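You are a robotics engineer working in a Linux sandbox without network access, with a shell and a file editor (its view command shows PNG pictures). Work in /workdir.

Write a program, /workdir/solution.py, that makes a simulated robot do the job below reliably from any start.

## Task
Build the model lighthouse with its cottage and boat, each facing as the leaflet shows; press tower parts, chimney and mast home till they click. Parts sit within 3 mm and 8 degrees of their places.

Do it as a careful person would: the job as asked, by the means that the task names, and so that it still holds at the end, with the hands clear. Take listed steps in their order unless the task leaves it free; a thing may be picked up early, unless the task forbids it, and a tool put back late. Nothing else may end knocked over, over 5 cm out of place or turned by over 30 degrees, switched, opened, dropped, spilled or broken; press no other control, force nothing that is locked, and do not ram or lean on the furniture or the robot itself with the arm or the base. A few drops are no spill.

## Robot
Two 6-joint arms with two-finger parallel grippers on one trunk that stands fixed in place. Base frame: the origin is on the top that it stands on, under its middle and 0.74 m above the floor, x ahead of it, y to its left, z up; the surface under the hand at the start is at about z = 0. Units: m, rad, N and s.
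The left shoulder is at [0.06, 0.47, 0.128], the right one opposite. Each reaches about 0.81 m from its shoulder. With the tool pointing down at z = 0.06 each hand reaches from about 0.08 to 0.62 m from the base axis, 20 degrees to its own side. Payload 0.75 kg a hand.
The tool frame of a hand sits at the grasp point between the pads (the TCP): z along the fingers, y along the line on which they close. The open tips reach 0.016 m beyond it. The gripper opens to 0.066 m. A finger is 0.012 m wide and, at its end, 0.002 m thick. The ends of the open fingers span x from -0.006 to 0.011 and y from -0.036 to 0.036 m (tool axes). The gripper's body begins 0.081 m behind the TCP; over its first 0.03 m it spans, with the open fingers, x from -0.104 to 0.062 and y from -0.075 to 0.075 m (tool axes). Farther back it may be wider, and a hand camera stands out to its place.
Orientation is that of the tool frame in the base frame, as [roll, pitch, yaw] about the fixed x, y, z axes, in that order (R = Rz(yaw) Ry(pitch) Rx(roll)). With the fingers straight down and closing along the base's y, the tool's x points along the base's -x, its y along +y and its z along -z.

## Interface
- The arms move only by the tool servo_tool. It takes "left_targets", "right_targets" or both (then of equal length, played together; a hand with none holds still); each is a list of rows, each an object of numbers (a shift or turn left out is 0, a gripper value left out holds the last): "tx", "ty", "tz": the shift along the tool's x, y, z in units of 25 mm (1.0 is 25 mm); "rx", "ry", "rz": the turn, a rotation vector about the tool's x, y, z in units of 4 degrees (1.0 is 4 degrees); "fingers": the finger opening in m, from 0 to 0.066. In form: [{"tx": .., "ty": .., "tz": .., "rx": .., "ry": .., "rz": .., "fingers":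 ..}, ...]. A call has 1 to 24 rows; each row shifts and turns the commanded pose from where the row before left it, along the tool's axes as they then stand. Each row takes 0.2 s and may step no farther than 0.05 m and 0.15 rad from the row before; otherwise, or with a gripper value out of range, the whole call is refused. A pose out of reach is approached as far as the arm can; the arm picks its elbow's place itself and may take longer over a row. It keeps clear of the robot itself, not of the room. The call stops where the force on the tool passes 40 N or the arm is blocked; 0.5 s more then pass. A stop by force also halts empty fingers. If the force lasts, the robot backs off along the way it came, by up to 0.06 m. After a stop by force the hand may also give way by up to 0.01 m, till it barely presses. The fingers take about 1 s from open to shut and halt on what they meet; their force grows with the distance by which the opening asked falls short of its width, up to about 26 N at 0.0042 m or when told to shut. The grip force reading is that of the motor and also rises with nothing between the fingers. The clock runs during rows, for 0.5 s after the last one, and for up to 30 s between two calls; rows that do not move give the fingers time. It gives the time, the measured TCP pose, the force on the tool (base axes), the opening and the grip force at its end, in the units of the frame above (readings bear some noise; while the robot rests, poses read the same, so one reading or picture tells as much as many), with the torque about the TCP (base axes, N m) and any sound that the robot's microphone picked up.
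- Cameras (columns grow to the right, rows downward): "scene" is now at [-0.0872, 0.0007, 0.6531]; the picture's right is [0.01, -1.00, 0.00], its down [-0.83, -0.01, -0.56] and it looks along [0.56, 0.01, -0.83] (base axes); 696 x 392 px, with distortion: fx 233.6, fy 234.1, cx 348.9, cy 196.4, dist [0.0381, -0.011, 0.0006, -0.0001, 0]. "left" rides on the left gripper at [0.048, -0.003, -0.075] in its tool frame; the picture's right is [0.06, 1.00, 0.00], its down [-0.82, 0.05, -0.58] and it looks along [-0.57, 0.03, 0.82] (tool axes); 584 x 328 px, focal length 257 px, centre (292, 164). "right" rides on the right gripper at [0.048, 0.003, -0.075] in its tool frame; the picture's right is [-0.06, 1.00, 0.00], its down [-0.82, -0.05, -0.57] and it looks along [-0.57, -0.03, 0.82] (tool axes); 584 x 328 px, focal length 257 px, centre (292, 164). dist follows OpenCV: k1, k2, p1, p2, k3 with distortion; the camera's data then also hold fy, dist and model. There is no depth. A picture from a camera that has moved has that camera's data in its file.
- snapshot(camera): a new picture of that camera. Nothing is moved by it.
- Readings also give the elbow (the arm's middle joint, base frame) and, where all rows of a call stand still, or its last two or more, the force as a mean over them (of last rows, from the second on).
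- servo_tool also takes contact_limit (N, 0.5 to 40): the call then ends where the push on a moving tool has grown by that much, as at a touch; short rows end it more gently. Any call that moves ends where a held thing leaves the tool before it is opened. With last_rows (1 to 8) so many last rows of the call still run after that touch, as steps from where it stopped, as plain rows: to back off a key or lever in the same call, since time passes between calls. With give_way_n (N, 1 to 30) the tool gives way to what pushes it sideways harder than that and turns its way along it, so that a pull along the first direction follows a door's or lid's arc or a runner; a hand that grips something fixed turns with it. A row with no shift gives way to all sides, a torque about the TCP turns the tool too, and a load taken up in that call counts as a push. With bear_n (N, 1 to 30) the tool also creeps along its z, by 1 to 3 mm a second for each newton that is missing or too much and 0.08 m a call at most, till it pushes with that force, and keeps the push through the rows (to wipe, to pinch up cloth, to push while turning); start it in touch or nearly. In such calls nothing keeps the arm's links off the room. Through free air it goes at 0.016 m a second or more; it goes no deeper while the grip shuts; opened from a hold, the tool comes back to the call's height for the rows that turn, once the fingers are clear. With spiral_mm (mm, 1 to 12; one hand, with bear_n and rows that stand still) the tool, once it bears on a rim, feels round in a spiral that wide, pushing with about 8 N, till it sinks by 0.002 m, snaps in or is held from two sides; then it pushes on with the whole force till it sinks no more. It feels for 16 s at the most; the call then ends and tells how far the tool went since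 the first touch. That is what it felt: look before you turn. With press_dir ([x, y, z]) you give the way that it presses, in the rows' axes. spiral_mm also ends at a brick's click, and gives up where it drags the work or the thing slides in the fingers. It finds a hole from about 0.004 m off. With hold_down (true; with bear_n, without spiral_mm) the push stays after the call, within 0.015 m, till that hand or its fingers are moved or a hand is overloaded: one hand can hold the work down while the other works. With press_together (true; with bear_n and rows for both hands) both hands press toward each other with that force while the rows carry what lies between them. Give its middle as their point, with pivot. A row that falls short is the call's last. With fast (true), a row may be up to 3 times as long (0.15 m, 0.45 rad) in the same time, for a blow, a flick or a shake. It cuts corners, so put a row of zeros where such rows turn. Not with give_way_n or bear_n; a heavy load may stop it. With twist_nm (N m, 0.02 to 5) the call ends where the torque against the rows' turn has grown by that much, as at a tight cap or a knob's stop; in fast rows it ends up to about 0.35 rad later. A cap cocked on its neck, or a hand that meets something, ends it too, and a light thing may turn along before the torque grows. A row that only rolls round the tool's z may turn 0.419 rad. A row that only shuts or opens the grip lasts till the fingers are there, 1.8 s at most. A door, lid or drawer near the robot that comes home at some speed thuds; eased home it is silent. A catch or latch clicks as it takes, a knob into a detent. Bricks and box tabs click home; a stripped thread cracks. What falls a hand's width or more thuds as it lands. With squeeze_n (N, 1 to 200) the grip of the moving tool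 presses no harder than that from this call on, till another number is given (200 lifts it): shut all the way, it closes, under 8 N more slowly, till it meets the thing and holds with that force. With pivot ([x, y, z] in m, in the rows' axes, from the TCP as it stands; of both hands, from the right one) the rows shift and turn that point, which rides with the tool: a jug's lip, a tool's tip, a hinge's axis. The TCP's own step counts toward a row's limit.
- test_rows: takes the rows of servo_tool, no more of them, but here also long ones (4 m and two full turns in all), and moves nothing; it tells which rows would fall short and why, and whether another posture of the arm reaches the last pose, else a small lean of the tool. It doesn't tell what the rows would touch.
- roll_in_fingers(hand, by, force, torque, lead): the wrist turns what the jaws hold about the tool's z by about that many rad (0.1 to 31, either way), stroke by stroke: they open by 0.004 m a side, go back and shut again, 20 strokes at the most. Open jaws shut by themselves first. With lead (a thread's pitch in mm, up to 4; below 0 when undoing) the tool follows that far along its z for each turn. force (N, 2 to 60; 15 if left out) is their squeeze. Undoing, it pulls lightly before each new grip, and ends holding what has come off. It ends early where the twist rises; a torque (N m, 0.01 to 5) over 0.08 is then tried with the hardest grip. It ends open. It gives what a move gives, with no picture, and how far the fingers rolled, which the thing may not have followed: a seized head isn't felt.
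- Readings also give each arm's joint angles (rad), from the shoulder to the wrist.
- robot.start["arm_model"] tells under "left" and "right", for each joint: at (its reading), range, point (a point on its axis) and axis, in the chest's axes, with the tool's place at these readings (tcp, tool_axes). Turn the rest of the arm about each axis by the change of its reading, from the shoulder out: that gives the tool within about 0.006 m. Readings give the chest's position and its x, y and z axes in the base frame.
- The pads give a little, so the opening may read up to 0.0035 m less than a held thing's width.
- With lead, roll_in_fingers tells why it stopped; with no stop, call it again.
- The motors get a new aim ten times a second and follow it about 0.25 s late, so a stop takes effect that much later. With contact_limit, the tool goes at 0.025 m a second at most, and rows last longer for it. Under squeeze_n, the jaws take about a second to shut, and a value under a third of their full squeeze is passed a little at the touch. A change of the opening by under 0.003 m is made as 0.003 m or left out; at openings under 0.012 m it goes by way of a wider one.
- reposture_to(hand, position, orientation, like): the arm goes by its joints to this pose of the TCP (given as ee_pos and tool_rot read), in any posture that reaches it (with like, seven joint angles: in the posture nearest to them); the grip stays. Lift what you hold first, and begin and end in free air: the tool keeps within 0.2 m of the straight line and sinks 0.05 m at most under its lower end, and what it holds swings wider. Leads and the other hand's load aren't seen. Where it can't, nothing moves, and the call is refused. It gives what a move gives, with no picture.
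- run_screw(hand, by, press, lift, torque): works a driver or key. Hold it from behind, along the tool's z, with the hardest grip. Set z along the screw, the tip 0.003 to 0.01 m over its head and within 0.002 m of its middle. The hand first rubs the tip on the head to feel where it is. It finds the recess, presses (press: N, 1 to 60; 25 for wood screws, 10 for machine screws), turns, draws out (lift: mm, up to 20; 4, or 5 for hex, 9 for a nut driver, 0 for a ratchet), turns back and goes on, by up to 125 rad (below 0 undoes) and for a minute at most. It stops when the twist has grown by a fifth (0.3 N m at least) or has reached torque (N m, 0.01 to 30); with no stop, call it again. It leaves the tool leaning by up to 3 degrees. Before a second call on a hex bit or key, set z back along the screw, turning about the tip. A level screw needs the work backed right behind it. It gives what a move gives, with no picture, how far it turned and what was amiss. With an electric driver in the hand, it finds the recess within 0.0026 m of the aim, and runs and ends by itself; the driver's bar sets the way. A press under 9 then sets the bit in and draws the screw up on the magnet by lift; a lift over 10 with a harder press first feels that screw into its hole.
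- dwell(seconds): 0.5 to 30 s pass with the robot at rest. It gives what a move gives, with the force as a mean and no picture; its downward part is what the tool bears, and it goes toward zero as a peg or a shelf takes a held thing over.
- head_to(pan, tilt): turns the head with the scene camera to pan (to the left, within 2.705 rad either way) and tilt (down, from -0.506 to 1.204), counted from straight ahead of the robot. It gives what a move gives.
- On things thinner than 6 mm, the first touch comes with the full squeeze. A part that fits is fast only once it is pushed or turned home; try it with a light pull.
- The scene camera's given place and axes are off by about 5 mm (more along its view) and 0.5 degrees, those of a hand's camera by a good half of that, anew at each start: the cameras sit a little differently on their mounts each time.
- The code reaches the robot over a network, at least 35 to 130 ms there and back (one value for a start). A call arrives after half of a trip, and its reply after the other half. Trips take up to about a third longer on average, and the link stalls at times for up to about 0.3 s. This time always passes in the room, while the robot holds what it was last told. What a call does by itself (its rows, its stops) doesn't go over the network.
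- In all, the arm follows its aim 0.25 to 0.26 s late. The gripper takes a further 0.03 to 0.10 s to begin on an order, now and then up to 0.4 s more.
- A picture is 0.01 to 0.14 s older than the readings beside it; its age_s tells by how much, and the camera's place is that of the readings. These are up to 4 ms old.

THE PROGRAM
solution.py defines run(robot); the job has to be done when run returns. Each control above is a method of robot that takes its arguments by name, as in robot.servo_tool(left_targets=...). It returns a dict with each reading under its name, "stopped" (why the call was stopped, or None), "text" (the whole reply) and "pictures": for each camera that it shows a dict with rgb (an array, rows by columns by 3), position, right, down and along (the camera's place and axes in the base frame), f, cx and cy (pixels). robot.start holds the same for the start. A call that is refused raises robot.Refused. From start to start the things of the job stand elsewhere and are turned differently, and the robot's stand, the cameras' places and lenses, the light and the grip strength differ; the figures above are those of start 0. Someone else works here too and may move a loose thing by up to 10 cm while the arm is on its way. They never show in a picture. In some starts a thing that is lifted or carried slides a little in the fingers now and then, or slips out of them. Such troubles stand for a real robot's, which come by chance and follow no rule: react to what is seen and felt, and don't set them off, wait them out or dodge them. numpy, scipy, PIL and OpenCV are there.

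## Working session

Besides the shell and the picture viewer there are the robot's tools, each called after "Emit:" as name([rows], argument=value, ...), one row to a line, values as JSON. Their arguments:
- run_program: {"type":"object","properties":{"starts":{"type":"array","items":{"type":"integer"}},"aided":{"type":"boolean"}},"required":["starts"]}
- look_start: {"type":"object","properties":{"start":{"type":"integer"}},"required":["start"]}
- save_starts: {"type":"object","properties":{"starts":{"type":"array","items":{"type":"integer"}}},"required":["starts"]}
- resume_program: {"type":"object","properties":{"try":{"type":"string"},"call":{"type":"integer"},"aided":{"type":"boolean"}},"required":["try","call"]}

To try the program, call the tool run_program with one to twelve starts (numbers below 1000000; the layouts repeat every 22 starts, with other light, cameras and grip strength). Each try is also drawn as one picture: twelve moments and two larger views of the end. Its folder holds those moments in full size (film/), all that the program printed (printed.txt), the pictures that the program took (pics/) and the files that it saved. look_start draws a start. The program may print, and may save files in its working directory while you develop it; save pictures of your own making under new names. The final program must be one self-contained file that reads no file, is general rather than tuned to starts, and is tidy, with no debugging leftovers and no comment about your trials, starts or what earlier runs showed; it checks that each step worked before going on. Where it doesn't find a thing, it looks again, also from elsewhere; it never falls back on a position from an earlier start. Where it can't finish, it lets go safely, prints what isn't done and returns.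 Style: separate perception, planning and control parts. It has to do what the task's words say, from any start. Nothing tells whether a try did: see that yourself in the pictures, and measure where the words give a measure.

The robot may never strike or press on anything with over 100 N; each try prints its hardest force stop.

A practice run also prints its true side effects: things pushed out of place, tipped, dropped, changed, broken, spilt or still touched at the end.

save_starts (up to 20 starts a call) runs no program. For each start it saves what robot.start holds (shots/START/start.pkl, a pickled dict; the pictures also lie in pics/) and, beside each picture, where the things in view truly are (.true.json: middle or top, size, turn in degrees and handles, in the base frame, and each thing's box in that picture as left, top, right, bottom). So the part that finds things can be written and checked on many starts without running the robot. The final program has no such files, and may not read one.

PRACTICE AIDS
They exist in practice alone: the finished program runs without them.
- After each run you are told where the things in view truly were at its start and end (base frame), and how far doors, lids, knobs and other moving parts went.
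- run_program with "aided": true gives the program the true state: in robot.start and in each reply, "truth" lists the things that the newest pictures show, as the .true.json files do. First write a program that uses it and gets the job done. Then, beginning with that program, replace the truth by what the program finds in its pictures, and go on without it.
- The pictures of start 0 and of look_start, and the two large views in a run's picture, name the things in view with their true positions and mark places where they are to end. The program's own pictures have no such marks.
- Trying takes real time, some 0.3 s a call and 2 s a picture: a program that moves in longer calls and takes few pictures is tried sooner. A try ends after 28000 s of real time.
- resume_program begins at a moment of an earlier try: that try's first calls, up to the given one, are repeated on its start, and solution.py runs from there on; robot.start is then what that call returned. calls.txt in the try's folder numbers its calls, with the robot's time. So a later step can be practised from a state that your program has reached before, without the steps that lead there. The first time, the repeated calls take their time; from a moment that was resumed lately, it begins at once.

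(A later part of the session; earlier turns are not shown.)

```bash
cd /workdir && cat src/55_world.py src/58_search.py
```

```text
# ======================================================================================
# Perception: the world
# ======================================================================================

def reading(reply, side):
    return frame(reply[side + "_ee_pos"], Rotation.from_euler("xyz", reply[side + "_tool_rot"]).as_matrix())


def joints_in(reply, side):
    """The joint angles; the pose is read more finely than the joints are."""
    coarse, fine = np.delete(reply[side + "_joint angles"], 2), backward(side, reading(reply, side))
    return fine if np.abs(fine - coarse).max() < 0.03 else coarse


@dataclass(eq=False)
class Shot:
    """A hand camera's picture with the state of its arm."""
    view: View
    side: str
    joints: np.ndarray
    qualities: dict = field(default_factory=dict)    # of the fit of each thing
    absent: list = field(default_factory=list)       # the things that should show plainly, but don't

    def sight(self, target):
        return unit(target - self.view.pose[:3, 3])


class Ground:
    """A map of the table: how far each place is from its edge, and from clutter that lies on it."""

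    CELL, CLUTTER_TOP = 0.005, 0.15

    def __init__(self):
        self.low = WORKSPACE[0] - WORKSPACE[1] - 0.2
        self.shape = np.rint(2 * (WORKSPACE[1] + 0.2) / self.CELL).astype(int)
        self.inland, self.room = np.ones(self.shape), np.ones(self.shape)

    def survey(self, view, things, middle):
        """Maps the table that has these things on it and reaches to the middle."""
        places = np.pad(np.moveaxis(np.indices(self.shape), 0, -1) * self.CELL + self.low, ((0, 0), (0, 0), (0, 1)))
        pixels = view.pixels(places)
        seen = view.lookup(view.usable, pixels)
        known = seen & view.lookup(view.cover([apply(thing.placed(), thing.kind.mesh.hull) for thing in things], 2), pixels)
        oddness = norm((view.lookup(view.tones(), pixels) - PALETTE["table"][:3]) / (0.12, 0.16, 1))
        bare = opened(seen & (oddness < 1.15), 3)
        regions = cv2.connectedComponents((bare | known).astype("u1"))[1]
        low = view.lookup(view.cover([apply(thing.placed(), thing.kind.mesh.hull) for thing in things if thing.kind.mesh.high[2] < 0.02]), pixels)
        cells = np.argwhere((regions == regions[self.cells(middle[None])]) & (bare | low))
        table = cv2.fillConvexPoly(np.zeros(self.shape, "u1"), cv2.convexHull(cells[:, ::-1].astype("i4")), 1)
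        self.inland = cv2.distanceTransform(table, cv2.DIST_L2, 5) * self.CELL
        own = (np.min([norm(places - SHOULDER[side]) for side in SIDES], 0) < 0.24) | (places[..., 0] < 0.15)
        clutter = opened((self.inland > 0) & seen & (oddness > 2.5) & ~known & ~own, 13)
        clutter |= np.abs(places[..., 1]) > WORKSPACE[1, 1] + 0.12
        self.room = np.minimum(cv2.distanceTransform((~clutter).astype("u1"), cv2.DIST_L2, 5) * self.CELL, 1)

    def cells(self, points):
        return tuple(np.clip(np.rint((points[:, :2] - self.low) / self.CELL).astype(int), 0, self.shape - 1).T)

    def distance(self, points):
        """How far points are from the table and the clutter on it."""
        return np.minimum(points[:, 2], np.hypot(self.room[self.cells(points)], np.maximum(points[:, 2] - self.CLUTTER_TOP, 0)))

    def firm(self, points, margin):
        return self.inland[self.cells(points)] > margin


def opened(mask, width):
    """The parts of a mask that are at least so many cells wide."""
    return cv2.morphologyEx(mask.astype("u1"), cv2.MORPH_OPEN, cv2.getStructuringElement(cv2.MORPH_ELLIPSE, (width, width))) > 0


class World:
    """What is known about the things on the table, the arms and their cameras."""

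    def __init__(self, start):
        self.belief, self.things, self.ground = Belief(), {}, Ground()
        self.tools = {side: Tool(self.belief, side, joints_in(start, side)) for side in SIDES}
        self.openings = {side: start[side + "_opening"] for side in SIDES}
        self.clicks = 0        # the joints that have snapped home and not popped out
        self.pops = 0          # the joints that have popped out since all were last shut
        self.mounts = {side: inverse(reading(start, side)) @ View(start["pictures"][side]).pose for side in SIDES}
        self.cameras = {side: Node(self.belief, self.mounts[side], MOUNT_DOUBT, self.tools[side]) for side in SIDES}

    def put(self, name, kind, pose, covariance, beside=None):
        """Enters a thing, or gives a known one a fresh place. The covariance may be relative to another node."""
        if name not in self.things:
            self.things[name] = Thing(self.belief, name, kind, pose, covariance)
        thing = self.things[name]
        thing.pose, thing.parent, thing.lost = pose if beside is None else inverse(beside.placed()) @ pose, beside, False
        self.belief.reset(thing.slots, np.zeros((6, 6)))
        self.belief.attach(thing, None, covariance)
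        return thing

    def loosen(self, thing, noise):
        """Allows for a thing having shifted by so much (base frame)."""
        self.belief.attach(thing, thing.parent, noise)

    def hear(self, reply):
        sounds = reply.get("heard") or ""
        self.clicks += sounds.count("snap") - sounds.count("pop")
        self.pops += sounds.count("pop")
        return reply

    def fitted(self):
        return [self.things[kind.name] for kind in PARTS if kind.name in self.things and self.things[kind.name].home]

    def undone(self, *more):
        """How many joints of the fitted pieces, and of any more, have yet to click."""
        return sum(thing.kind.clicks for thing in {*more, *self.fitted()}) - self.clicks

    def clicked(self, thing):
        return thing.kind.clicks and self.undone(thing) <= 0

    def present(self):
        return [thing for thing in self.things.values() if thing.known()]

    def knows(self, name):
        return name in self.things and self.things[name].known()

    def held(self, side):
        return [thing for thing in self.present() if thing.parent is self.tools[side]]

    def covered(self, thing):
        return any(other.parent is thing for other in self.present())

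    def near(self, place, reach):
        """The things within reach of a place, nearest first."""
        distances = {thing: norm(thing.middle() - place) - thing.kind.mesh.radius for thing in self.present()}
        return sorted((thing for thing in distances if distances[thing] < reach), key=distances.get)

    def seat(self, kind):
        """Where a piece belongs."""
        return self.things[kind.on].placed() @ frame(np.array(kind.seat) * MM)

    def own_seat(self, thing):
        """Of the poses in which a piece sits in its place, the one nearest to how it is turned now."""
        kind = thing.kind
        seats = self.seat(kind) @ frame(rotation=turn(2, np.arange(0, 360, 1 if kind.round else 360 / kind.fold) * DEG))
        if kind.reversible:
            seats = np.r_[seats, seats @ frame(2 * kind.mesh.middle, turn(1, np.pi))]
        return seats[(seats[:, :3, :3] * thing.placed()[:3, :3]).sum((1, 2)).argmax()]

    def misfit(self, thing):
        """How far the lower end of a piece is from its place, and how far the piece is tilted and turned."""
        place, seat = self.seat(thing.kind)[:3, 3], self.own_seat(thing)
        return np.r_[apply(thing.placed() @ inverse(seat), place) - place, difference(thing.placed(), seat)[3:]]

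    def sits(self, thing, height=2.6 * MM):
        """Whether a piece is on its peg, no more than so high over its place."""
        miss = self.misfit(thing)
        return norm(miss[:2]) < 2.8 * MM and miss[2] < height and norm(miss[3:5]) < 6 * DEG and abs(miss[5]) < 7.5 * DEG

    def on_peg(self, thing):
        return self.sits(thing, (thing.kind.depth - 2) * MM)

    def reseat(self, thing, height, covariance):
        """Supposes a piece to be at a height over its place."""
        support = self.things[thing.kind.on]
        thing.pose, thing.parent = inverse(support.placed()) @ shifted(self.own_seat(thing), UP * height), support
        thing.lost = False
        self.belief.reset(thing.slots, covariance)

    def floor(self, points):
        """The height of the table, tray or island under points."""
        heights = np.zeros(len(points))
        for thing in self.present():
            for pose, half, _ in thing.kind.solids if thing.kind.name in ("tray", "island") else ():
                inside = (np.abs(apply(inverse(thing.placed() @ pose), points)[:, :2]) < half[:2]).all(1)
                heights = np.maximum(heights, (pose[2, 3] + half[2]) * inside * (half[:2].min() > 0.02))
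        return heights

    def bodies(self, without=None):
        return [(thing.kind.mesh, thing.placed()) for thing in self.present() if thing is not without]

    def take(self, picture, side):
        """Makes a shot of a hand camera's picture, with the fingers masked."""
        view, tool = View(picture), self.tools[side]
        joints = backward(side, view.pose @ inverse(self.mounts[side]))
        if np.abs(joints - tool.joints).max() < 0.05:
            tool.note(joints)
        view.pose = self.cameras[side].placed()
        view.usable &= ~view.cover([apply(tool.placed(), cloud) for cloud in finger_hulls(self.openings[side])], 2)
        return Shot(view, side, tool.joints)

    def views(self, shots):
        """The views of shots, placed by what is now known about the arms."""
        for shot in shots:
            shot.view.pose = self.tools[shot.side].at(shot.joints) @ self.cameras[shot.side].pose
        return [shot.view for shot in shots]

    def match(self, view, camera, thing, slack=0):
        """Fits a thing in a view. Gives None if it is out of sight."""
        pose, matrix = self.belief.relative(thing, camera)
        bodies = [(thing.kind.mesh, pose)] + self.bodies(thing)
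        outline = view.outline(bodies)
        if outline is None or len(outline.points) * outline.gap < 30 or outline.share < 0.2:
            return None
        alike = 3 if thing.parent is camera.parent else 1    # the looks at a held piece share their errors
        prior = matrix @ self.belief.covariance @ matrix.T + alike * view.bias(thing.kind.mesh, pose, outline) + slack
        fit = register(view, bodies, prior, outline)
        if fit is None:
            return None
        colours = colour_match(view, [(thing.kind.mesh, fit.pose)] + bodies[1:])
        found = Match(matrix, prior, difference(fit.pose, pose), fit.information, fit.quality * min(colours / 0.45, 1),
                     outline.share)
        if surprise(found.step, prior) > 30:
            found.quality = 0.0
        return found

    def sight(self, shot, thing, slack=None):
        """Fits a thing in a shot and learns from it; slack is how far it may have been shifted since it was last seen.

        Gives the quality of the fit, or None if the thing is out of sight.
        """
        view, camera = shot.view, self.cameras[shot.side]
        view.pose = camera.placed()
        found = self.match(view, camera, thing)
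        if found is None:
            return None
        freer = None if slack is None else self.match(view, camera, thing, slack)
        if freer and freer.quality > max(found.quality - 0.03, GOOD_FIT) and surprise(freer.step, found.prior) > 14:
            self.loosen(thing, slack)
            found = self.match(view, camera, thing) or found
        if found.quality > GOOD_FIT:
            self.belief.absorb(found.matrix, found.prior, found.step, found.information)
            view.pose = camera.placed()
        shot.qualities[thing.name] = found.quality
        if found.quality < thing.faintest and found.share > 0.45:
            shot.absent.append(thing)
        return found.quality


@dataclass
class Match:
    matrix: np.ndarray          # how the thing's pose, judged from the camera, depends on the state
    prior: np.ndarray
    step: np.ndarray            # from the expected pose to the one that fits
    information: np.ndarray
    quality: float
    share: float                # how much of the thing's edges is in sight


MOUNT_DOUBT = spread(1.6 * MM, 0.25 * DEG)
# ======================================================================================
# Perception: finding things whose place isn't known
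# ======================================================================================

@dataclass(eq=False)
class Guess:
    kind: Kind
    pose: np.ndarray
    score: float
    level: bool = True    # it lies on level ground

    def doubt(self, shift, angle):
        return resting_doubt(self.kind, self.pose, shift, angle) if self.level else spread(shift + MM, angle)


def resting_doubt(kind, pose, shift, angle):
    """The covariance of a pose on level ground."""
    spins = kind.round and abs(pose[2, 2]) > 0.99
    return spread((shift, shift, 0.4 * MM), (0.15 * DEG, 0.15 * DEG, 0.1 * DEG if spins else angle))


def orientations(kind, rest, step):
    """A resting pose turned all round, with the piece's middle over the origin."""
    rest = shifted(rest, -apply(rest, kind.mesh.middle) * (1, 1, 0))
    upright = abs(rest[2, 2]) > 0.99
    angles = [0] if kind.round and upright else np.arange(0, 360 / (kind.fold if upright else 1 + kind.reversible), step)
    return frame(rotation=turn(2, np.array(angles) * DEG)) @ rest


def sampled(view, mask, seen, materials):
    """For points in a camera's frame: how much they look like the materials, and how much that counts."""
    index = np.clip(np.rint(view.project(seen)), 0, view.size - 1).astype(int)
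    weight = mask[index[..., 1], index[..., 0]] / np.maximum(norm(seen), 0.2) ** 2
    return view.likeness()[materials, index[..., 1], index[..., 0]], weight


def paint_scores(views, masks, mesh, pose, places):
    """How well the colours agree with a body in this pose, shifted to each of the places."""
    points, normals, paint = mesh.scatter(60)
    points, normals = apply(pose, points), normals @ pose[:3, :3].T
    total, weight = np.zeros(len(places)), np.full(len(places), 8.0)
    for view, mask in zip(views, masks):
        seen = apply(inverse(view.pose), places)[:, None] + points @ view.pose[:3, :3]
        likeness, shown = sampled(view, mask, seen, paint)
        shown *= np.maximum(-(unit(seen) * (normals @ view.pose[:3, :3])).sum(-1), 0)
        total += (shown * likeness).sum(1)
        weight += shown.sum(1)
    return total / weight


def blob_scores(views, masks, mesh, middles):
    """How much a small body's main colours show at these points, and how much around them."""
    main = np.flatnonzero(np.bincount(mesh.paint, mesh.areas) > 0.2 * mesh.areas.sum())
    ring = turn(2, np.arange(6) * 60 * DEG)[:, 0] * (1.2 * mesh.radius + 3 * MM)
    totals, weights = np.zeros((2, len(middles))), np.ones((2, len(middles)))
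    for view, mask in zip(views, masks):
        seen = apply(inverse(view.pose), middles)
        likeness, shown = sampled(view, mask, seen, main[:, None])
        totals[0] += likeness.max(0) * shown
        weights[0] += shown
        some = np.flatnonzero(shown)
        likeness, shown = sampled(view, mask, seen[some, None] + ring, main[:, None, None])
        totals[1, some] += (likeness.max(0) * shown).sum(1)
        weights[1, some] += shown.sum(1)
    return totals / weights


def colour_peaks(world, views, masks, kind, poses, allowed, count):
    """The places on the ground where the colours suit a piece best, each as a score and the poses that suit it."""
    mesh, small = kind.mesh, not kind.large
    places = ground_grid(np.clip(mesh.radius / 8, 2.5 * MM, 20 * MM))
    places = places[allowed(places)]
    around = np.zeros(len(places))
    if small:
        places[:, 2] = world.floor(places)
        within, around = blob_scores(views, masks, mesh, places + apply(poses[0], mesh.middle))
        order = np.argsort(around - within)[:1200]
        order = order[within[order] - around[order] > 0.1]
        places, around = places[order], around[order]
    if not len(places):
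        return []
    scores, peaks = np.array([paint_scores(views, masks, mesh, pose, places) for pose in poses]) - 0.7 * around, []
    while len(peaks) < count and scores.max() > 0.15:
        near = norm(places - places[scores.max(0).argmax()]) < 0.8 * mesh.radius + 5 * MM
        local = np.where(near, scores, 0)
        best = [index for index in np.argsort(-local.max(1))[:8 if small else None] if local[index].max() > 0.75 * local.max()]
        peaks.append((local.max(), [shifted(poses[index], places[local[index].argmax()]) for index in best]))
        scores[:, near] = 0
    return peaks


def appraise(world, views, kind, poses, level):
    """Fits a piece from rough poses at one place, and judges it by edges and colours in all views."""
    others, mesh = world.bodies(), kind.mesh
    outlines = [(view, view.outline([(mesh, poses[0])] + others)) for view in views]
    weights = {view: outline.share ** 2 * np.sqrt(len(outline.points) * outline.gap)
               for view, outline in outlines if outline is not None and outline.share > 0.25}
    ranked = sorted(weights, key=weights.get, reverse=True)[:3]
    guesses = [Guess(kind, pose, 0.0, level) for pose in poses]
    for rank, view in enumerate(ranked):
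        for guess in guesses:
            bodies = [(mesh, guess.pose)] + others
            outline = view.outline(bodies)
            doubt = guess.doubt(3 * MM, 3 * DEG) if rank else guess.doubt(3 * MM + mesh.radius / 10, 9 * DEG)
            fit = None if outline is None else register(view, bodies, doubt, outline)
            if fit is not None:
                merit = fit.quality * np.sqrt(colour_match(view, [(mesh, fit.pose)] + others))
                guess.score += merit * weights[view] / sum(weights[view] for view in ranked)
                guess.pose = guess.pose if rank else fit.pose
        guesses = sorted(guesses, key=lambda guess: -guess.score)[:3]
    return guesses[0]


def guess_places(world, views, kind, resting, allowed, count=3, level=True):
    """The best few explanations of the views by a piece in one of these resting poses."""
    grounds = ("tray", "island") if kind.on and kind.name in world.things else ("tray",)
    known = [apply(thing.placed(), thing.kind.mesh.hull) for thing in world.present() if thing.kind.name not in grounds]
    masks = [view.usable & ~view.cover(known) for view in views]
    peaks = [peak for rest in resting for peak in colour_peaks(world, views, masks, kind, orientations(kind, rest, 20), allowed, count)]
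    guesses = [appraise(world, views, kind, poses, level) for _, poses in sorted(peaks, key=lambda peak: -peak[0])[:14]]
    if kind.large:    # a fit across a large thing can agree with two or three of its sides
        variants = [frame((x, y, 0), turn(2, angle)) for x in (0, -0.025, 0.025) for y in (0, -0.025, 0.025) for angle in (0, np.pi / 2)]
        guesses = [appraise(world, views, kind, guess.pose @ variants, level) for guess in guesses]
    return sorted(guesses, key=lambda guess: -guess.score)


def footprint(kind, pose):
    return cv2.convexHull(apply(pose, kind.mesh.hull)[:, :2].astype("f4") / MM)


def clashes(guess, thing):
    """Whether a guess takes up the ground that a known thing of its own sort stands on."""
    if thing.parent is not None or not (thing.kind.large if guess.kind.large else thing.kind.on):
        return False
    a, b = footprint(guess.kind, guess.pose), footprint(thing.kind, thing.placed())
    return cv2.intersectConvexConvex(a, b)[0] > 0.3 * min(cv2.contourArea(a), cv2.contourArea(b))


def first_rests(kind):
    """How a piece is laid out at first: upright, and one that tips easily also on its side."""
    return [shifted(rests(kind)[0], UP * 3 * MM * (kind.stand == "holder"))] + rests(kind)[1:] * (kind.name == "chimney")


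def nearest_rest(kind, pose):
    """The resting pose that has the same side down as this pose."""
    return max(rests(kind), key=lambda rest: -abs(rest[2, 2] - pose[2, 2]) if kind.round else rest[2, :3] @ pose[2, :3])


def grounded(world, kind, pose):
    """The pose nearest to this one in which a piece rests on the ground."""
    spins = turn(2, np.arange(0, 360, 2 if kind.lathed else 360 // kind.fold) * DEG)
    ups = np.vstack([rest[2, :3] @ spins * (1, 1, sign) for rest in rests(kind) for sign in (1, -1)[:1 + kind.reversible]])
    rotation = Rotation.align_vectors(UP, pose[:3, :3] @ ups[(ups @ pose[2, :3]).argmax()])[0].as_matrix() @ pose[:3, :3]
    middle = apply(pose, kind.mesh.middle)
    height = world.floor(middle[None])[0] - (kind.mesh.hull @ rotation[2]).min()
    return frame(np.r_[(middle - rotation @ kind.mesh.middle)[:2], height], rotation)


def enter(world, guess):
    return world.put(guess.kind.name, guess.kind, guess.pose, guess.doubt(2 * MM, 5 * DEG), world.things["island"])


def identify(world, views, resting, allowed, thresholds):
    """Enters the missing pieces that the views show, the clearest first. Gives them with their scores."""
    scores = {}
    for least in thresholds:
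        guesses = [guess for kind in PARTS if not world.knows(kind.name)
                   for guess in guess_places(world, views, kind, resting(kind), lambda places: allowed(kind, places))]
        for guess in sorted(guesses, key=lambda guess: -guess.score):
            if guess.score > least and not world.knows(guess.kind.name) and not any(clashes(guess, thing) for thing in world.present()):
                thing = world.things.get(guess.kind.name)
                if thing is not None and norm(thing.middle() - apply(guess.pose, guess.kind.mesh.middle)) < 0.01:
                    thing.faintest *= 0.6    # it had only been overlooked
                scores[enter(world, guess)] = guess.score
    return scores


def recognise(world, views, thing, place):
    """Settles from close views how a piece lies at a place, trying the likely ways first. It is lost if it isn't there."""
    kind, thing.lost = thing.kind, True
    ways = [(first_rests(kind), True, -0.02), (rests(kind), True, 0.04), (tumbles(kind), False, 0.05)]
    best = appraise(world, views, kind, [grounded(world, kind, thing.placed())], True)
    for resting, level, lead in ways if len(views) > 1 else ways[:1]:
        guesses = guess_places(world, views, kind, resting, lambda places: norm((places - place)[:, :2]) < 0.03, 2, level)
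        if guesses and guesses[0].score > best.score + lead:
            best = guesses[0]
        if best.score > 0.68:
            break
    if best.score > (0.38 if best.level else 0.44):
        enter(world, best)
    return best.score


def facings(world, views, thing):
    """The poses in which a piece shows much the same outline, and how well the colours in the views suit each."""
    kind, pose, others = thing.kind, thing.placed(), world.bodies(thing)
    poses = pose @ frame(rotation=turn(2, np.arange(kind.facings) * 2 * np.pi / kind.facings))
    scores = np.zeros(len(poses))
    for view in views:
        grids = [interior(view, [(kind.mesh, pose)] + others, 800) for pose in poses[[0, len(poses) // 2]]]
        pixels = np.vstack([grid[0] for grid in grids])
        if len(pixels) > 20:
            odds = np.array([likelihood(view.lookup(view.tones(), pixels), material) for material in range(len(MATERIALS))])
            odds[0] = odds[:3].max(0)
            odds = np.log(odds / odds[[0, *np.unique(kind.mesh.paint)]].max(0) + 0.02)
            paints = np.array([view.cast([(kind.mesh, pose)], pixels)[2] for pose in poses])
            scores += odds[paints, np.arange(len(pixels))].sum(1) * grids[0][2] / 2
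    return poses, scores - scores.max()
```

```bash
cd /workdir && cat src/80_scout.py src/70_arm.py
```

```text
# ======================================================================================
# Control: looking around
# ======================================================================================

HEAD_POSES = ((0, 0.9), (0.3, 0.75), (-0.3, 0.75), (0, 1.15), (0, 0.55))    # pan and tilt
SEARCH_PLACES = ((0.62, 0.25), (0.65, 0.05), (0.42, 0.3), (0.38, 0.05), (0.42, -0.3), (0.62, -0.3), (0.65, -0.1),
                 (0.5, 0.5), (0.25, 0.2), (0.25, -0.2), (0.5, -0.5))
STANDINGS = ((0.2, spread(1.5 * MM, 3 * DEG)), (1, spread(3 * MM, 7 * DEG)), (1, spread(6 * MM, 18 * DEG)))    # share of the peg's height, doubt
FACING_EVIDENCE = 800    # in pixels times log odds
PARKED = np.array([0.0, -0.25, 1.55, 0, 1.3, 0])


def oblique_and_new(target, shots, slant=35 * DEG, fronts=np.zeros((1, 3))):
    """Rates lines of sight: best are those at a slant, well apart from the earlier shots' and against the fronts."""
    earlier = np.reshape([shot.sight(target) for shot in shots], (-1, 3))

    def merit(sights):
        apart = np.arccos(np.clip(sights @ earlier.T, -1, 1)).min(1, initial=1.2)
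        return 3 * apart - ((np.arccos(-sights[:, 2]) - slant) / (18 * DEG)) ** 2 + 9 * np.maximum(-sights @ fronts.T, 0).mean(1)
    return merit


class Scout:
    """Takes the cameras where they are needed, and keeps the world up to date."""

    def __init__(self, robot, world, arms):
        self.robot, self.world, self.arms = robot, world, arms
        self.blanks = {kind: [] for kind in PARTS}    # places where a close look didn't find a part

    def park(self, side):
        if np.abs(self.arms[side].tool.joints - PARKED).max() > 0.15:
            self.arms[side].travel(PARKED)

    def call(self, side):
        """Gives an arm the table to itself."""
        if not self.world.held(OTHER[side]):
            self.park(OTHER[side])
        return self.arms[side]

    def overview(self, pan, tilt):
        self.world.hear(self.robot.head_to(pan=pan, tilt=tilt))
        return View(self.world.hear(self.robot.snapshot(camera="scene"))["pictures"]["scene"])

    def spot(self, view, kind, names, allowed):
        """Looks for large things of one kind in a picture of the whole table."""
        world = self.world
        for guess in [] if all(map(world.knows, names)) else guess_places(world, [view], kind, [np.eye(4)], allowed, len(names) + 1):
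            wanted = [name for name in names if not world.knows(name)]
            if wanted and guess.score > 0.38 and not any(clashes(guess, thing) for thing in world.present()):
                world.put(wanted[0], kind, guess.pose, resting_doubt(kind, guess.pose, 10 * MM, 1.5 * DEG))
        return all(map(world.knows, names))

    def survey_table(self):
        """Finds the leaflet's stand, gets the arms out of the picture, and finds the island, the trays and any clutter."""
        world = self.world
        for pose in HEAD_POSES:
            if world.knows("leaflet") or self.spot(self.overview(*pose), KINDS["leaflet"], ["leaflet"], lambda places: places[:, 0] < 0.45):
                break
        for side in SIDES:
            self.park(side)
        for pose in HEAD_POSES:
            view = self.overview(*pose)
            if self.spot(view, KINDS["island"], ["island"], in_workspace):
                world.ground.survey(view, world.present(), world.things["island"].middle())
                complete = self.spot(view, KINDS["tray"], ["first tray", "second tray"], lambda places: world.ground.firm(places, 0.06))
                world.ground.survey(view, world.present(), world.things["island"].middle())
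                if complete:
                    return
        if not world.knows("island"):
            raise Trouble("the island isn't to be seen")

    def look(self, arm, things, shifted=()):
        """Takes a picture and fits things in it, in this order; shifted tells how far some may have been shifted."""
        shot = arm.shoot()
        for thing in dict.fromkeys(things):
            self.world.sight(shot, thing, dict(shifted).get(thing))
        return shot

    def visit(self, sides, target, distance, merit):
        """Takes a hand's camera to a view of a target; gives the arm, or None."""
        plan = plan_view(self.world, [side for side in sides if not self.world.held(side)], target, distance, merit)
        if plan is None:
            return None
        arm = self.call(plan[0])
        if self.world.openings[arm.side] < WIDE_OPEN - 0.004:
            arm.grip(WIDE_OPEN)
        with suppress(Trouble):
            arm.travel(plan[1])
            return arm
        return None

    def survey_kit(self):
        """Looks at the island and the trays with both hands, which also shows where the hands truly are."""
        world, shots = self.world, []
        for side in SIDES:
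            fixtures = [thing for thing in world.present() if thing.kind.name in ("island", "tray")]
            for thing in fixtures:
                if thing.kind.name == "island" or thing.placed()[1, 3] * SHOULDER[side][1] > 0:
                    target, earlier = thing.placed()[:3, 3], []
                    for _ in range(2):
                        arm = self.visit([side], target, 0.16 + 0.85 * thing.kind.mesh.radius, oblique_and_new(target, earlier))
                        if arm is not None:
                            earlier.append(self.look(arm, [thing] + [other for other in fixtures if other is not thing]))
                    shots += earlier
        return shots

    def landmarks(self, place, but=None):
        """The known things around a place by which a camera can tell where it is, the island first."""
        things = [thing for thing in self.world.near(place, 0.13) if thing is not but and thing.kind.name != "leaflet"]
        return [self.world.things["island"]] + things[:7]

    def audit(self, shot):
        """Gives the things that matter which a shot should show, but doesn't. Loose ones are lost, fitted ones suspect."""
        gone = [thing for thing in shot.absent if thing.parent is None or (thing.home and not thing.kind.clicks)]
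        for thing in gone:
            thing.lost, thing.suspect, thing.home = not thing.home, thing.home, False
        return [thing for thing in gone if thing.kind.on or thing.kind.large]

    def possible(self, kind, places):
        """Whether a part is worth looking for at these places."""
        blanks = np.reshape(self.blanks[kind], (-1, 1, 3))
        reach = np.min([norm((places - SHOULDER[side])[:, :2]) for side in SIDES], 0)
        return self.world.ground.firm(places, 0) & (reach > 0.22) & (norm((places - blanks)[..., :2]) > 0.02).all(0)

    def take_stock(self):
        """Finds all parts; those that aren't clear from afar get a closer look."""
        world = self.world
        for thing, score in identify(world, world.views(self.survey_kit()), first_rests, self.possible, (0.55, 0.4)).items():
            if score < 0.55:
                self.examine(thing)
        self.search(first_rests)
        for thing in world.present():
            if thing.kind.stand and thing.upright():
                place = thing.placed()[:3, 3] * (1, 1, 0)
                world.put(thing.kind.stand, KINDS[thing.kind.stand], frame(place + UP * world.floor(place[None])), spread(MM, DEG), thing)

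    def examine(self, thing):
        """Looks at a loose piece from close by till it is clear how it lies and faces, or that it isn't there."""
        world, kind, shots, fronts, place = self.world, thing.kind, [], np.zeros((1, 3)), thing.middle()
        thing.faced = False
        for _ in range(6):
            arm = self.visit(SIDES, place, 0.15, oblique_and_new(place, shots, 40 * DEG, fronts))
            if arm is None:
                break
            shots.append(self.look(arm, self.landmarks(place, thing)))
            if len(shots) <= 2:
                score = recognise(world, world.views(shots), thing, place)
                if thing.lost or (len(shots) == 1 and (score < 0.6 or not thing.upright())):
                    continue
            elif thing.lost:
                break
            if kind.facings > 1 and thing.upright():
                poses, scores = facings(world, world.views(shots), thing)
                likely = poses[scores > -FACING_EVIDENCE]
                thing.pose, fronts = poses[scores.argmax()], -likely[:, :3, 1]
                thing.faced = (likely[:, :3, 0] @ thing.pose[:3, 0]).min() > np.cos(12 * DEG)
            if (world.sight(shots[-1], thing) or 0) > GOOD_FIT and (thing.faced or kind.facings == 1 or not thing.upright()):
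                break
        thing.lost |= not shots
        thing.examined = not thing.lost
        if thing.lost:
            self.blanks[kind].append(place)

    def inspect(self, thing):
        """Looks from two sides how a piece stands at its place. It is lost if it isn't there."""
        world, shots, place = self.world, [], self.world.own_seat(thing)[:3, 3]
        if world.clicked(thing):
            return world.reseat(thing, 0, STANDINGS[0][1])
        thing.lost, thing.suspect, thing.home = True, False, False
        for _ in range(2):
            arm = self.visit(SIDES, place, 0.17, oblique_and_new(place, shots, 60 * DEG))
            if arm is None:
                break
            shots.append(self.look(arm, self.landmarks(place)))
            for height, doubt in STANDINGS if thing.lost else ():
                world.reseat(thing, height * thing.kind.depth * MM, doubt)
                thing.lost = (world.sight(shots[-1], thing) or 0) < GOOD_FIT
                if not thing.lost:
                    break
            else:
                world.sight(shots[-1], thing) if thing.known() else None
        thing.examined = not thing.lost

    def accept(self, thing):
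        """Enters that a piece sits in its place."""
        world, support = self.world, self.world.things[thing.kind.on]
        play = (0.15 * DEG, 0.15 * DEG, 1.5 * DEG) if thing.kind.clicks else (0.3 * DEG, 0.3 * DEG, 3 * DEG)
        world.belief.measure(thing, support, world.own_seat(thing), np.linalg.inv(spread(0.3 * MM, play)))
        thing.home, thing.suspect = True, False

    def review(self):
        """Looks again at the pieces that no click holds. Those that have left their places become suspect."""
        world = self.world
        for root in [kind for kind in PARTS if kind.on == "island" and not kind.clicks]:
            things = [thing for thing in world.fitted() if stack(thing.kind)[0] is root and not thing.kind.clicks]
            place = things[-1].middle()
            arm = self.visit(SIDES, place, 0.19, oblique_and_new(place, [], 50 * DEG))
            if arm is not None:
                shot = self.look(arm, self.landmarks(place) + things, dict.fromkeys(things, STANDINGS[1][1]))
                for thing in things:
                    if thing in shot.absent or not world.sits(thing):
                        thing.home, thing.suspect = False, True

    def search(self, resting):
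        """Looks for the missing parts: around the places where they were last seen, and then all over the table."""
        world, shots, lasts, visits = self.world, [], {}, Counter()
        places = [np.array([x, y, 0]) for x, y in SEARCH_PLACES]
        while places:
            missing = [kind for kind in PARTS if not world.knows(kind.name)]
            if not missing:
                return
            for kind in missing:
                if kind.name in world.things and not self.blanks[kind]:
                    lasts.setdefault(kind, world.things[kind.name].middle() * (1, 1, 0))
            kind = min(missing, key=lambda kind: visits[kind] + 3 * (kind not in lasts))
            places.sort(key=lambda place: norm(place - lasts.get(kind, place)))
            target = lasts[kind] if kind in lasts and visits[kind] < 3 else places.pop(0)
            visits[kind] += 1
            arm = self.visit(SIDES, target, 0.26, oblique_and_new(target, shots[-2:], 25 * DEG))
            if arm is not None:
                shots.append(self.look(arm, self.landmarks(target)))
                self.audit(shots[-1])
                self.find_fixtures()
                thresholds = (0.5, 0.2) if len(shots) > 1 else (0.6,)
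                for thing in identify(world, world.views(shots[-2:]), resting, self.possible, thresholds):
                    self.examine(thing)

    def find_fixtures(self):
        """Finds the island and the trays again if any of them has been moved."""
        moved = [thing for thing in self.world.things.values() if thing.lost and thing.kind.large]
        if moved:
            self.survey_table()
        for thing in moved:
            target, shots = thing.middle(), []
            for _ in range(2 * thing.known()):
                arm = self.visit(SIDES, target, 0.3, oblique_and_new(target, shots))
                if arm is not None:
                    shots.append(self.look(arm, [thing] + self.landmarks(target)))
            if not thing.known():
                del self.world.things[thing.name]

    def find_missing(self):
        self.find_fixtures()
        for _ in range(2):
            self.blanks = {kind: [] for kind in PARTS}
            self.search(rests)
        for kind in PARTS:
            if not self.world.knows(kind.name):
                raise GiveUp(f"the {kind.name} isn't to be found")
# ======================================================================================
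# Control: one arm
# ======================================================================================

ROW_SHIFT, ROW_TURN = 0.025, 4 * DEG
LAG_RISING = np.array([3, -8, 0, 8, 7, 8]) * 0.001    # by so much the command leads a joint whose angle grows
LAG_FALLING = np.array([-3, -31, -12, -8, -7, -8]) * 0.001
LAG_RESTING = (LAG_RISING + LAG_FALLING) / 2
SHOULDER_SLACK = (-0.024, -0.009)    # a shoulder whose command leads it by anything between these stays put


class Arm:
    """Moves one soft arm, keeping track of the pose that it has been told to take."""

    def __init__(self, robot, world, side):
        self.robot, self.world, self.side, self.tool = robot, world, side, world.tools[side]
        self.command = reading(robot.start, side)
        self.aim = self.tool.joints    # where the joints are meant to be
        self.reply = robot.start

    def digest(self, reply):
        for side in SIDES:
            self.world.tools[side].note(joints_in(reply, side))
            self.world.openings[side] = reply[side + "_opening"]
        self.reply = self.world.hear(reply)
        if reply["stopped"]:
            self.command, self.aim = reading(reply, self.side), self.tool.joints
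            raise Trouble(reply["stopped"])

    def send(self, commands, fingers=None):
        """Plays commanded joint angles as rows."""
        poses = [self.command]
        for pose in forward(self.side, np.array(commands)):
            last, step = poses[-1], difference(pose, poses[-1])
            count = int(max(norm(step[:3]) / 0.048, norm(step[3:]) / 0.145)) + 1
            poses += [nudge(last, step * share) for share in np.arange(1, count + 1) / count]
        for first in range(0, len(poses) - 1, 24):
            batch = poses[first:first + 25]
            steps = [difference(inverse(last) @ pose, np.eye(4)) / np.repeat([ROW_SHIFT, ROW_TURN], 3) for last, pose in zip(batch, batch[1:])]
            rows = [dict(zip(("tx", "ty", "tz", "rx", "ry", "rz"), step.tolist())) for step in steps]
            if fingers is not None:
                rows[0]["fingers"] = float(np.clip(fingers, 0, WIDE_OPEN))
            reply = self.robot.servo_tool(**{self.side + "_targets": rows})
            self.command = batch[-1]
            self.digest(reply)
            if norm(difference(self.command, reading(reply, self.side)) / np.repeat([0.06, 0.4], 3)) > 1:
                self.command, self.aim = reading(reply, self.side), self.tool.joints
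                self.sync(self.aim + LAG_RESTING)
                raise Trouble(f"the {self.side} arm is held back")

    def sync(self, command):
        """Sets the command outright by the robot's own joint move, as rows only ever add to it."""
        pose = forward(self.side, command)
        try:
            reply = self.robot.reposture_to(hand=self.side, position=pose[:3, 3].tolist(), like=np.insert(command, 2, 0).tolist(),
                                            orientation=Rotation.from_matrix(pose[:3, :3]).as_euler("xyz").tolist())
        except self.robot.Refused:
            return
        self.command = pose
        self.digest(reply)

    def commanded(self):
        joints = backward(self.side, self.command)
        return joints if np.abs(joints - self.tool.joints).max() < 0.6 else self.tool.joints

    def sweep(self, start, end, pace, eased=False):
        """Commands along the straight line between two sets of joint angles, at most a pace apart."""
        if not np.isfinite(end).all():
            raise Trouble(f"the {self.side} arm can't reach so far")
        count = 1
        while True:
            shares = np.linspace(0, 1, count + 1)
            line = start + (end - start) * (shares - eased * np.sin(2 * np.pi * shares) / 9)[:, None]
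            poses = forward(self.side, line)
            steps = np.array([difference(after, before) for before, after in zip(poses, poses[1:])])
            excess = max(norm(steps[:, :3]).max() / pace, norm(steps[:, 3:]).max() / min(6 * pace, 0.14))
            if excess <= 1:
                return list(line[1:])
            count = max(count + 1, int(count * excess))

    def follow(self, path, pace=0.04):
        """Moves through sets of joint angles, leading each joint by what its friction will hold back."""
        commands, start = [self.commanded()], self.tool.joints
        for end in path:
            lag = np.where(np.abs(end - start) < 0.002, commands[-1] - start, np.where(end > start, LAG_RISING, LAG_FALLING))
            commands += self.sweep(commands[-1], start + lag, 0.03)
            commands += self.sweep(start + lag, end + lag, pace, eased=True)
            start = end
        self.aim = start
        self.send(commands[1:])

    def travel(self, goal):
        """Goes to these joint angles round whatever is in the way."""
        if not np.isfinite(goal).all():
            raise Trouble(f"the {self.side} arm can't reach so far")
        self.follow(plan_path(self.world, self.side, goal))
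        self.sync(self.commanded())

    def creep(self, aim):
        """A short step that also makes up for most of the error left by the last."""
        command = self.commanded() + aim - self.aim + 0.6 * (self.aim - self.tool.joints)
        way = aim[1] - self.tool.joints[1]
        if abs(way) > 0.003:
            command[1] = max(command[1], aim[1] + SHOULDER_SLACK[1]) if way > 0 else min(command[1], aim[1] + SHOULDER_SLACK[0])
        self.aim = aim
        self.command_to(command)

    def command_to(self, command):
        self.send(self.sweep(self.commanded(), command, 0.005))

    def relax(self):
        """Stops pushing, and stays where it is."""
        self.aim = self.tool.joints
        self.command_to(self.aim + LAG_RESTING)

    def force(self):
        return norm(np.array(self.reply[self.side + "_contact_force"]))

    def error(self):
        """How far the fingertips are from where they are meant to be."""
        return apply(self.tool.placed(), PAD / 2) - apply(self.tool.at(self.aim), PAD / 2)

    def grip(self, opening):
        self.send([self.commanded()] * 2, fingers=opening)

    def shoot(self):
        return self.world.take(self.world.hear(self.robot.snapshot(camera=self.side))["pictures"][self.side], self.side)


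class Stroke:
    """Lowers and lifts the tool by the shoulder, whose lag tells the force, while the waist and the wrist steer it sideways."""

    STEERING = [0, 1, 3, 4]
    BREAKAWAY = 0.006    # beyond the lag at which the shoulder comes to rest

    def __init__(self, arm):
        self.arm, self.stay = arm, arm.commanded()

    def matrix(self):
        return jacobian(self.arm.side, self.arm.tool.joints)[:3]

    def landing(self, point, height):
        """Where the shoulder takes a point of the tool when it lowers it to a height."""
        way = self.matrix()[:, 1]
        return (point + way * (height - point[2]) / way[2])[:2]

    def steer(self, shift):
        self.stay[self.STEERING] += np.linalg.pinv(self.matrix()[:, self.STEERING]) @ shift

    def send(self, lag, brace=0):
        command = self.stay + brace
        command[1] = self.arm.tool.joints[1] + lag
        self.arm.aim = self.arm.tool.joints
        self.arm.command_to(command)

    def push(self, force, borne):
        """Sinks by a little, or pushes with this force. The other joints are braced for the force that is borne."""
        per_newton = yielding(self.arm.side, self.arm.tool.joints, -UP)
        self.send(LAG_RISING[1] + self.BREAKAWAY + force * per_newton[1], borne * per_newton)

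    def lift(self, effort):
        self.send(LAG_FALLING[1] - effort * self.BREAKAWAY)
```

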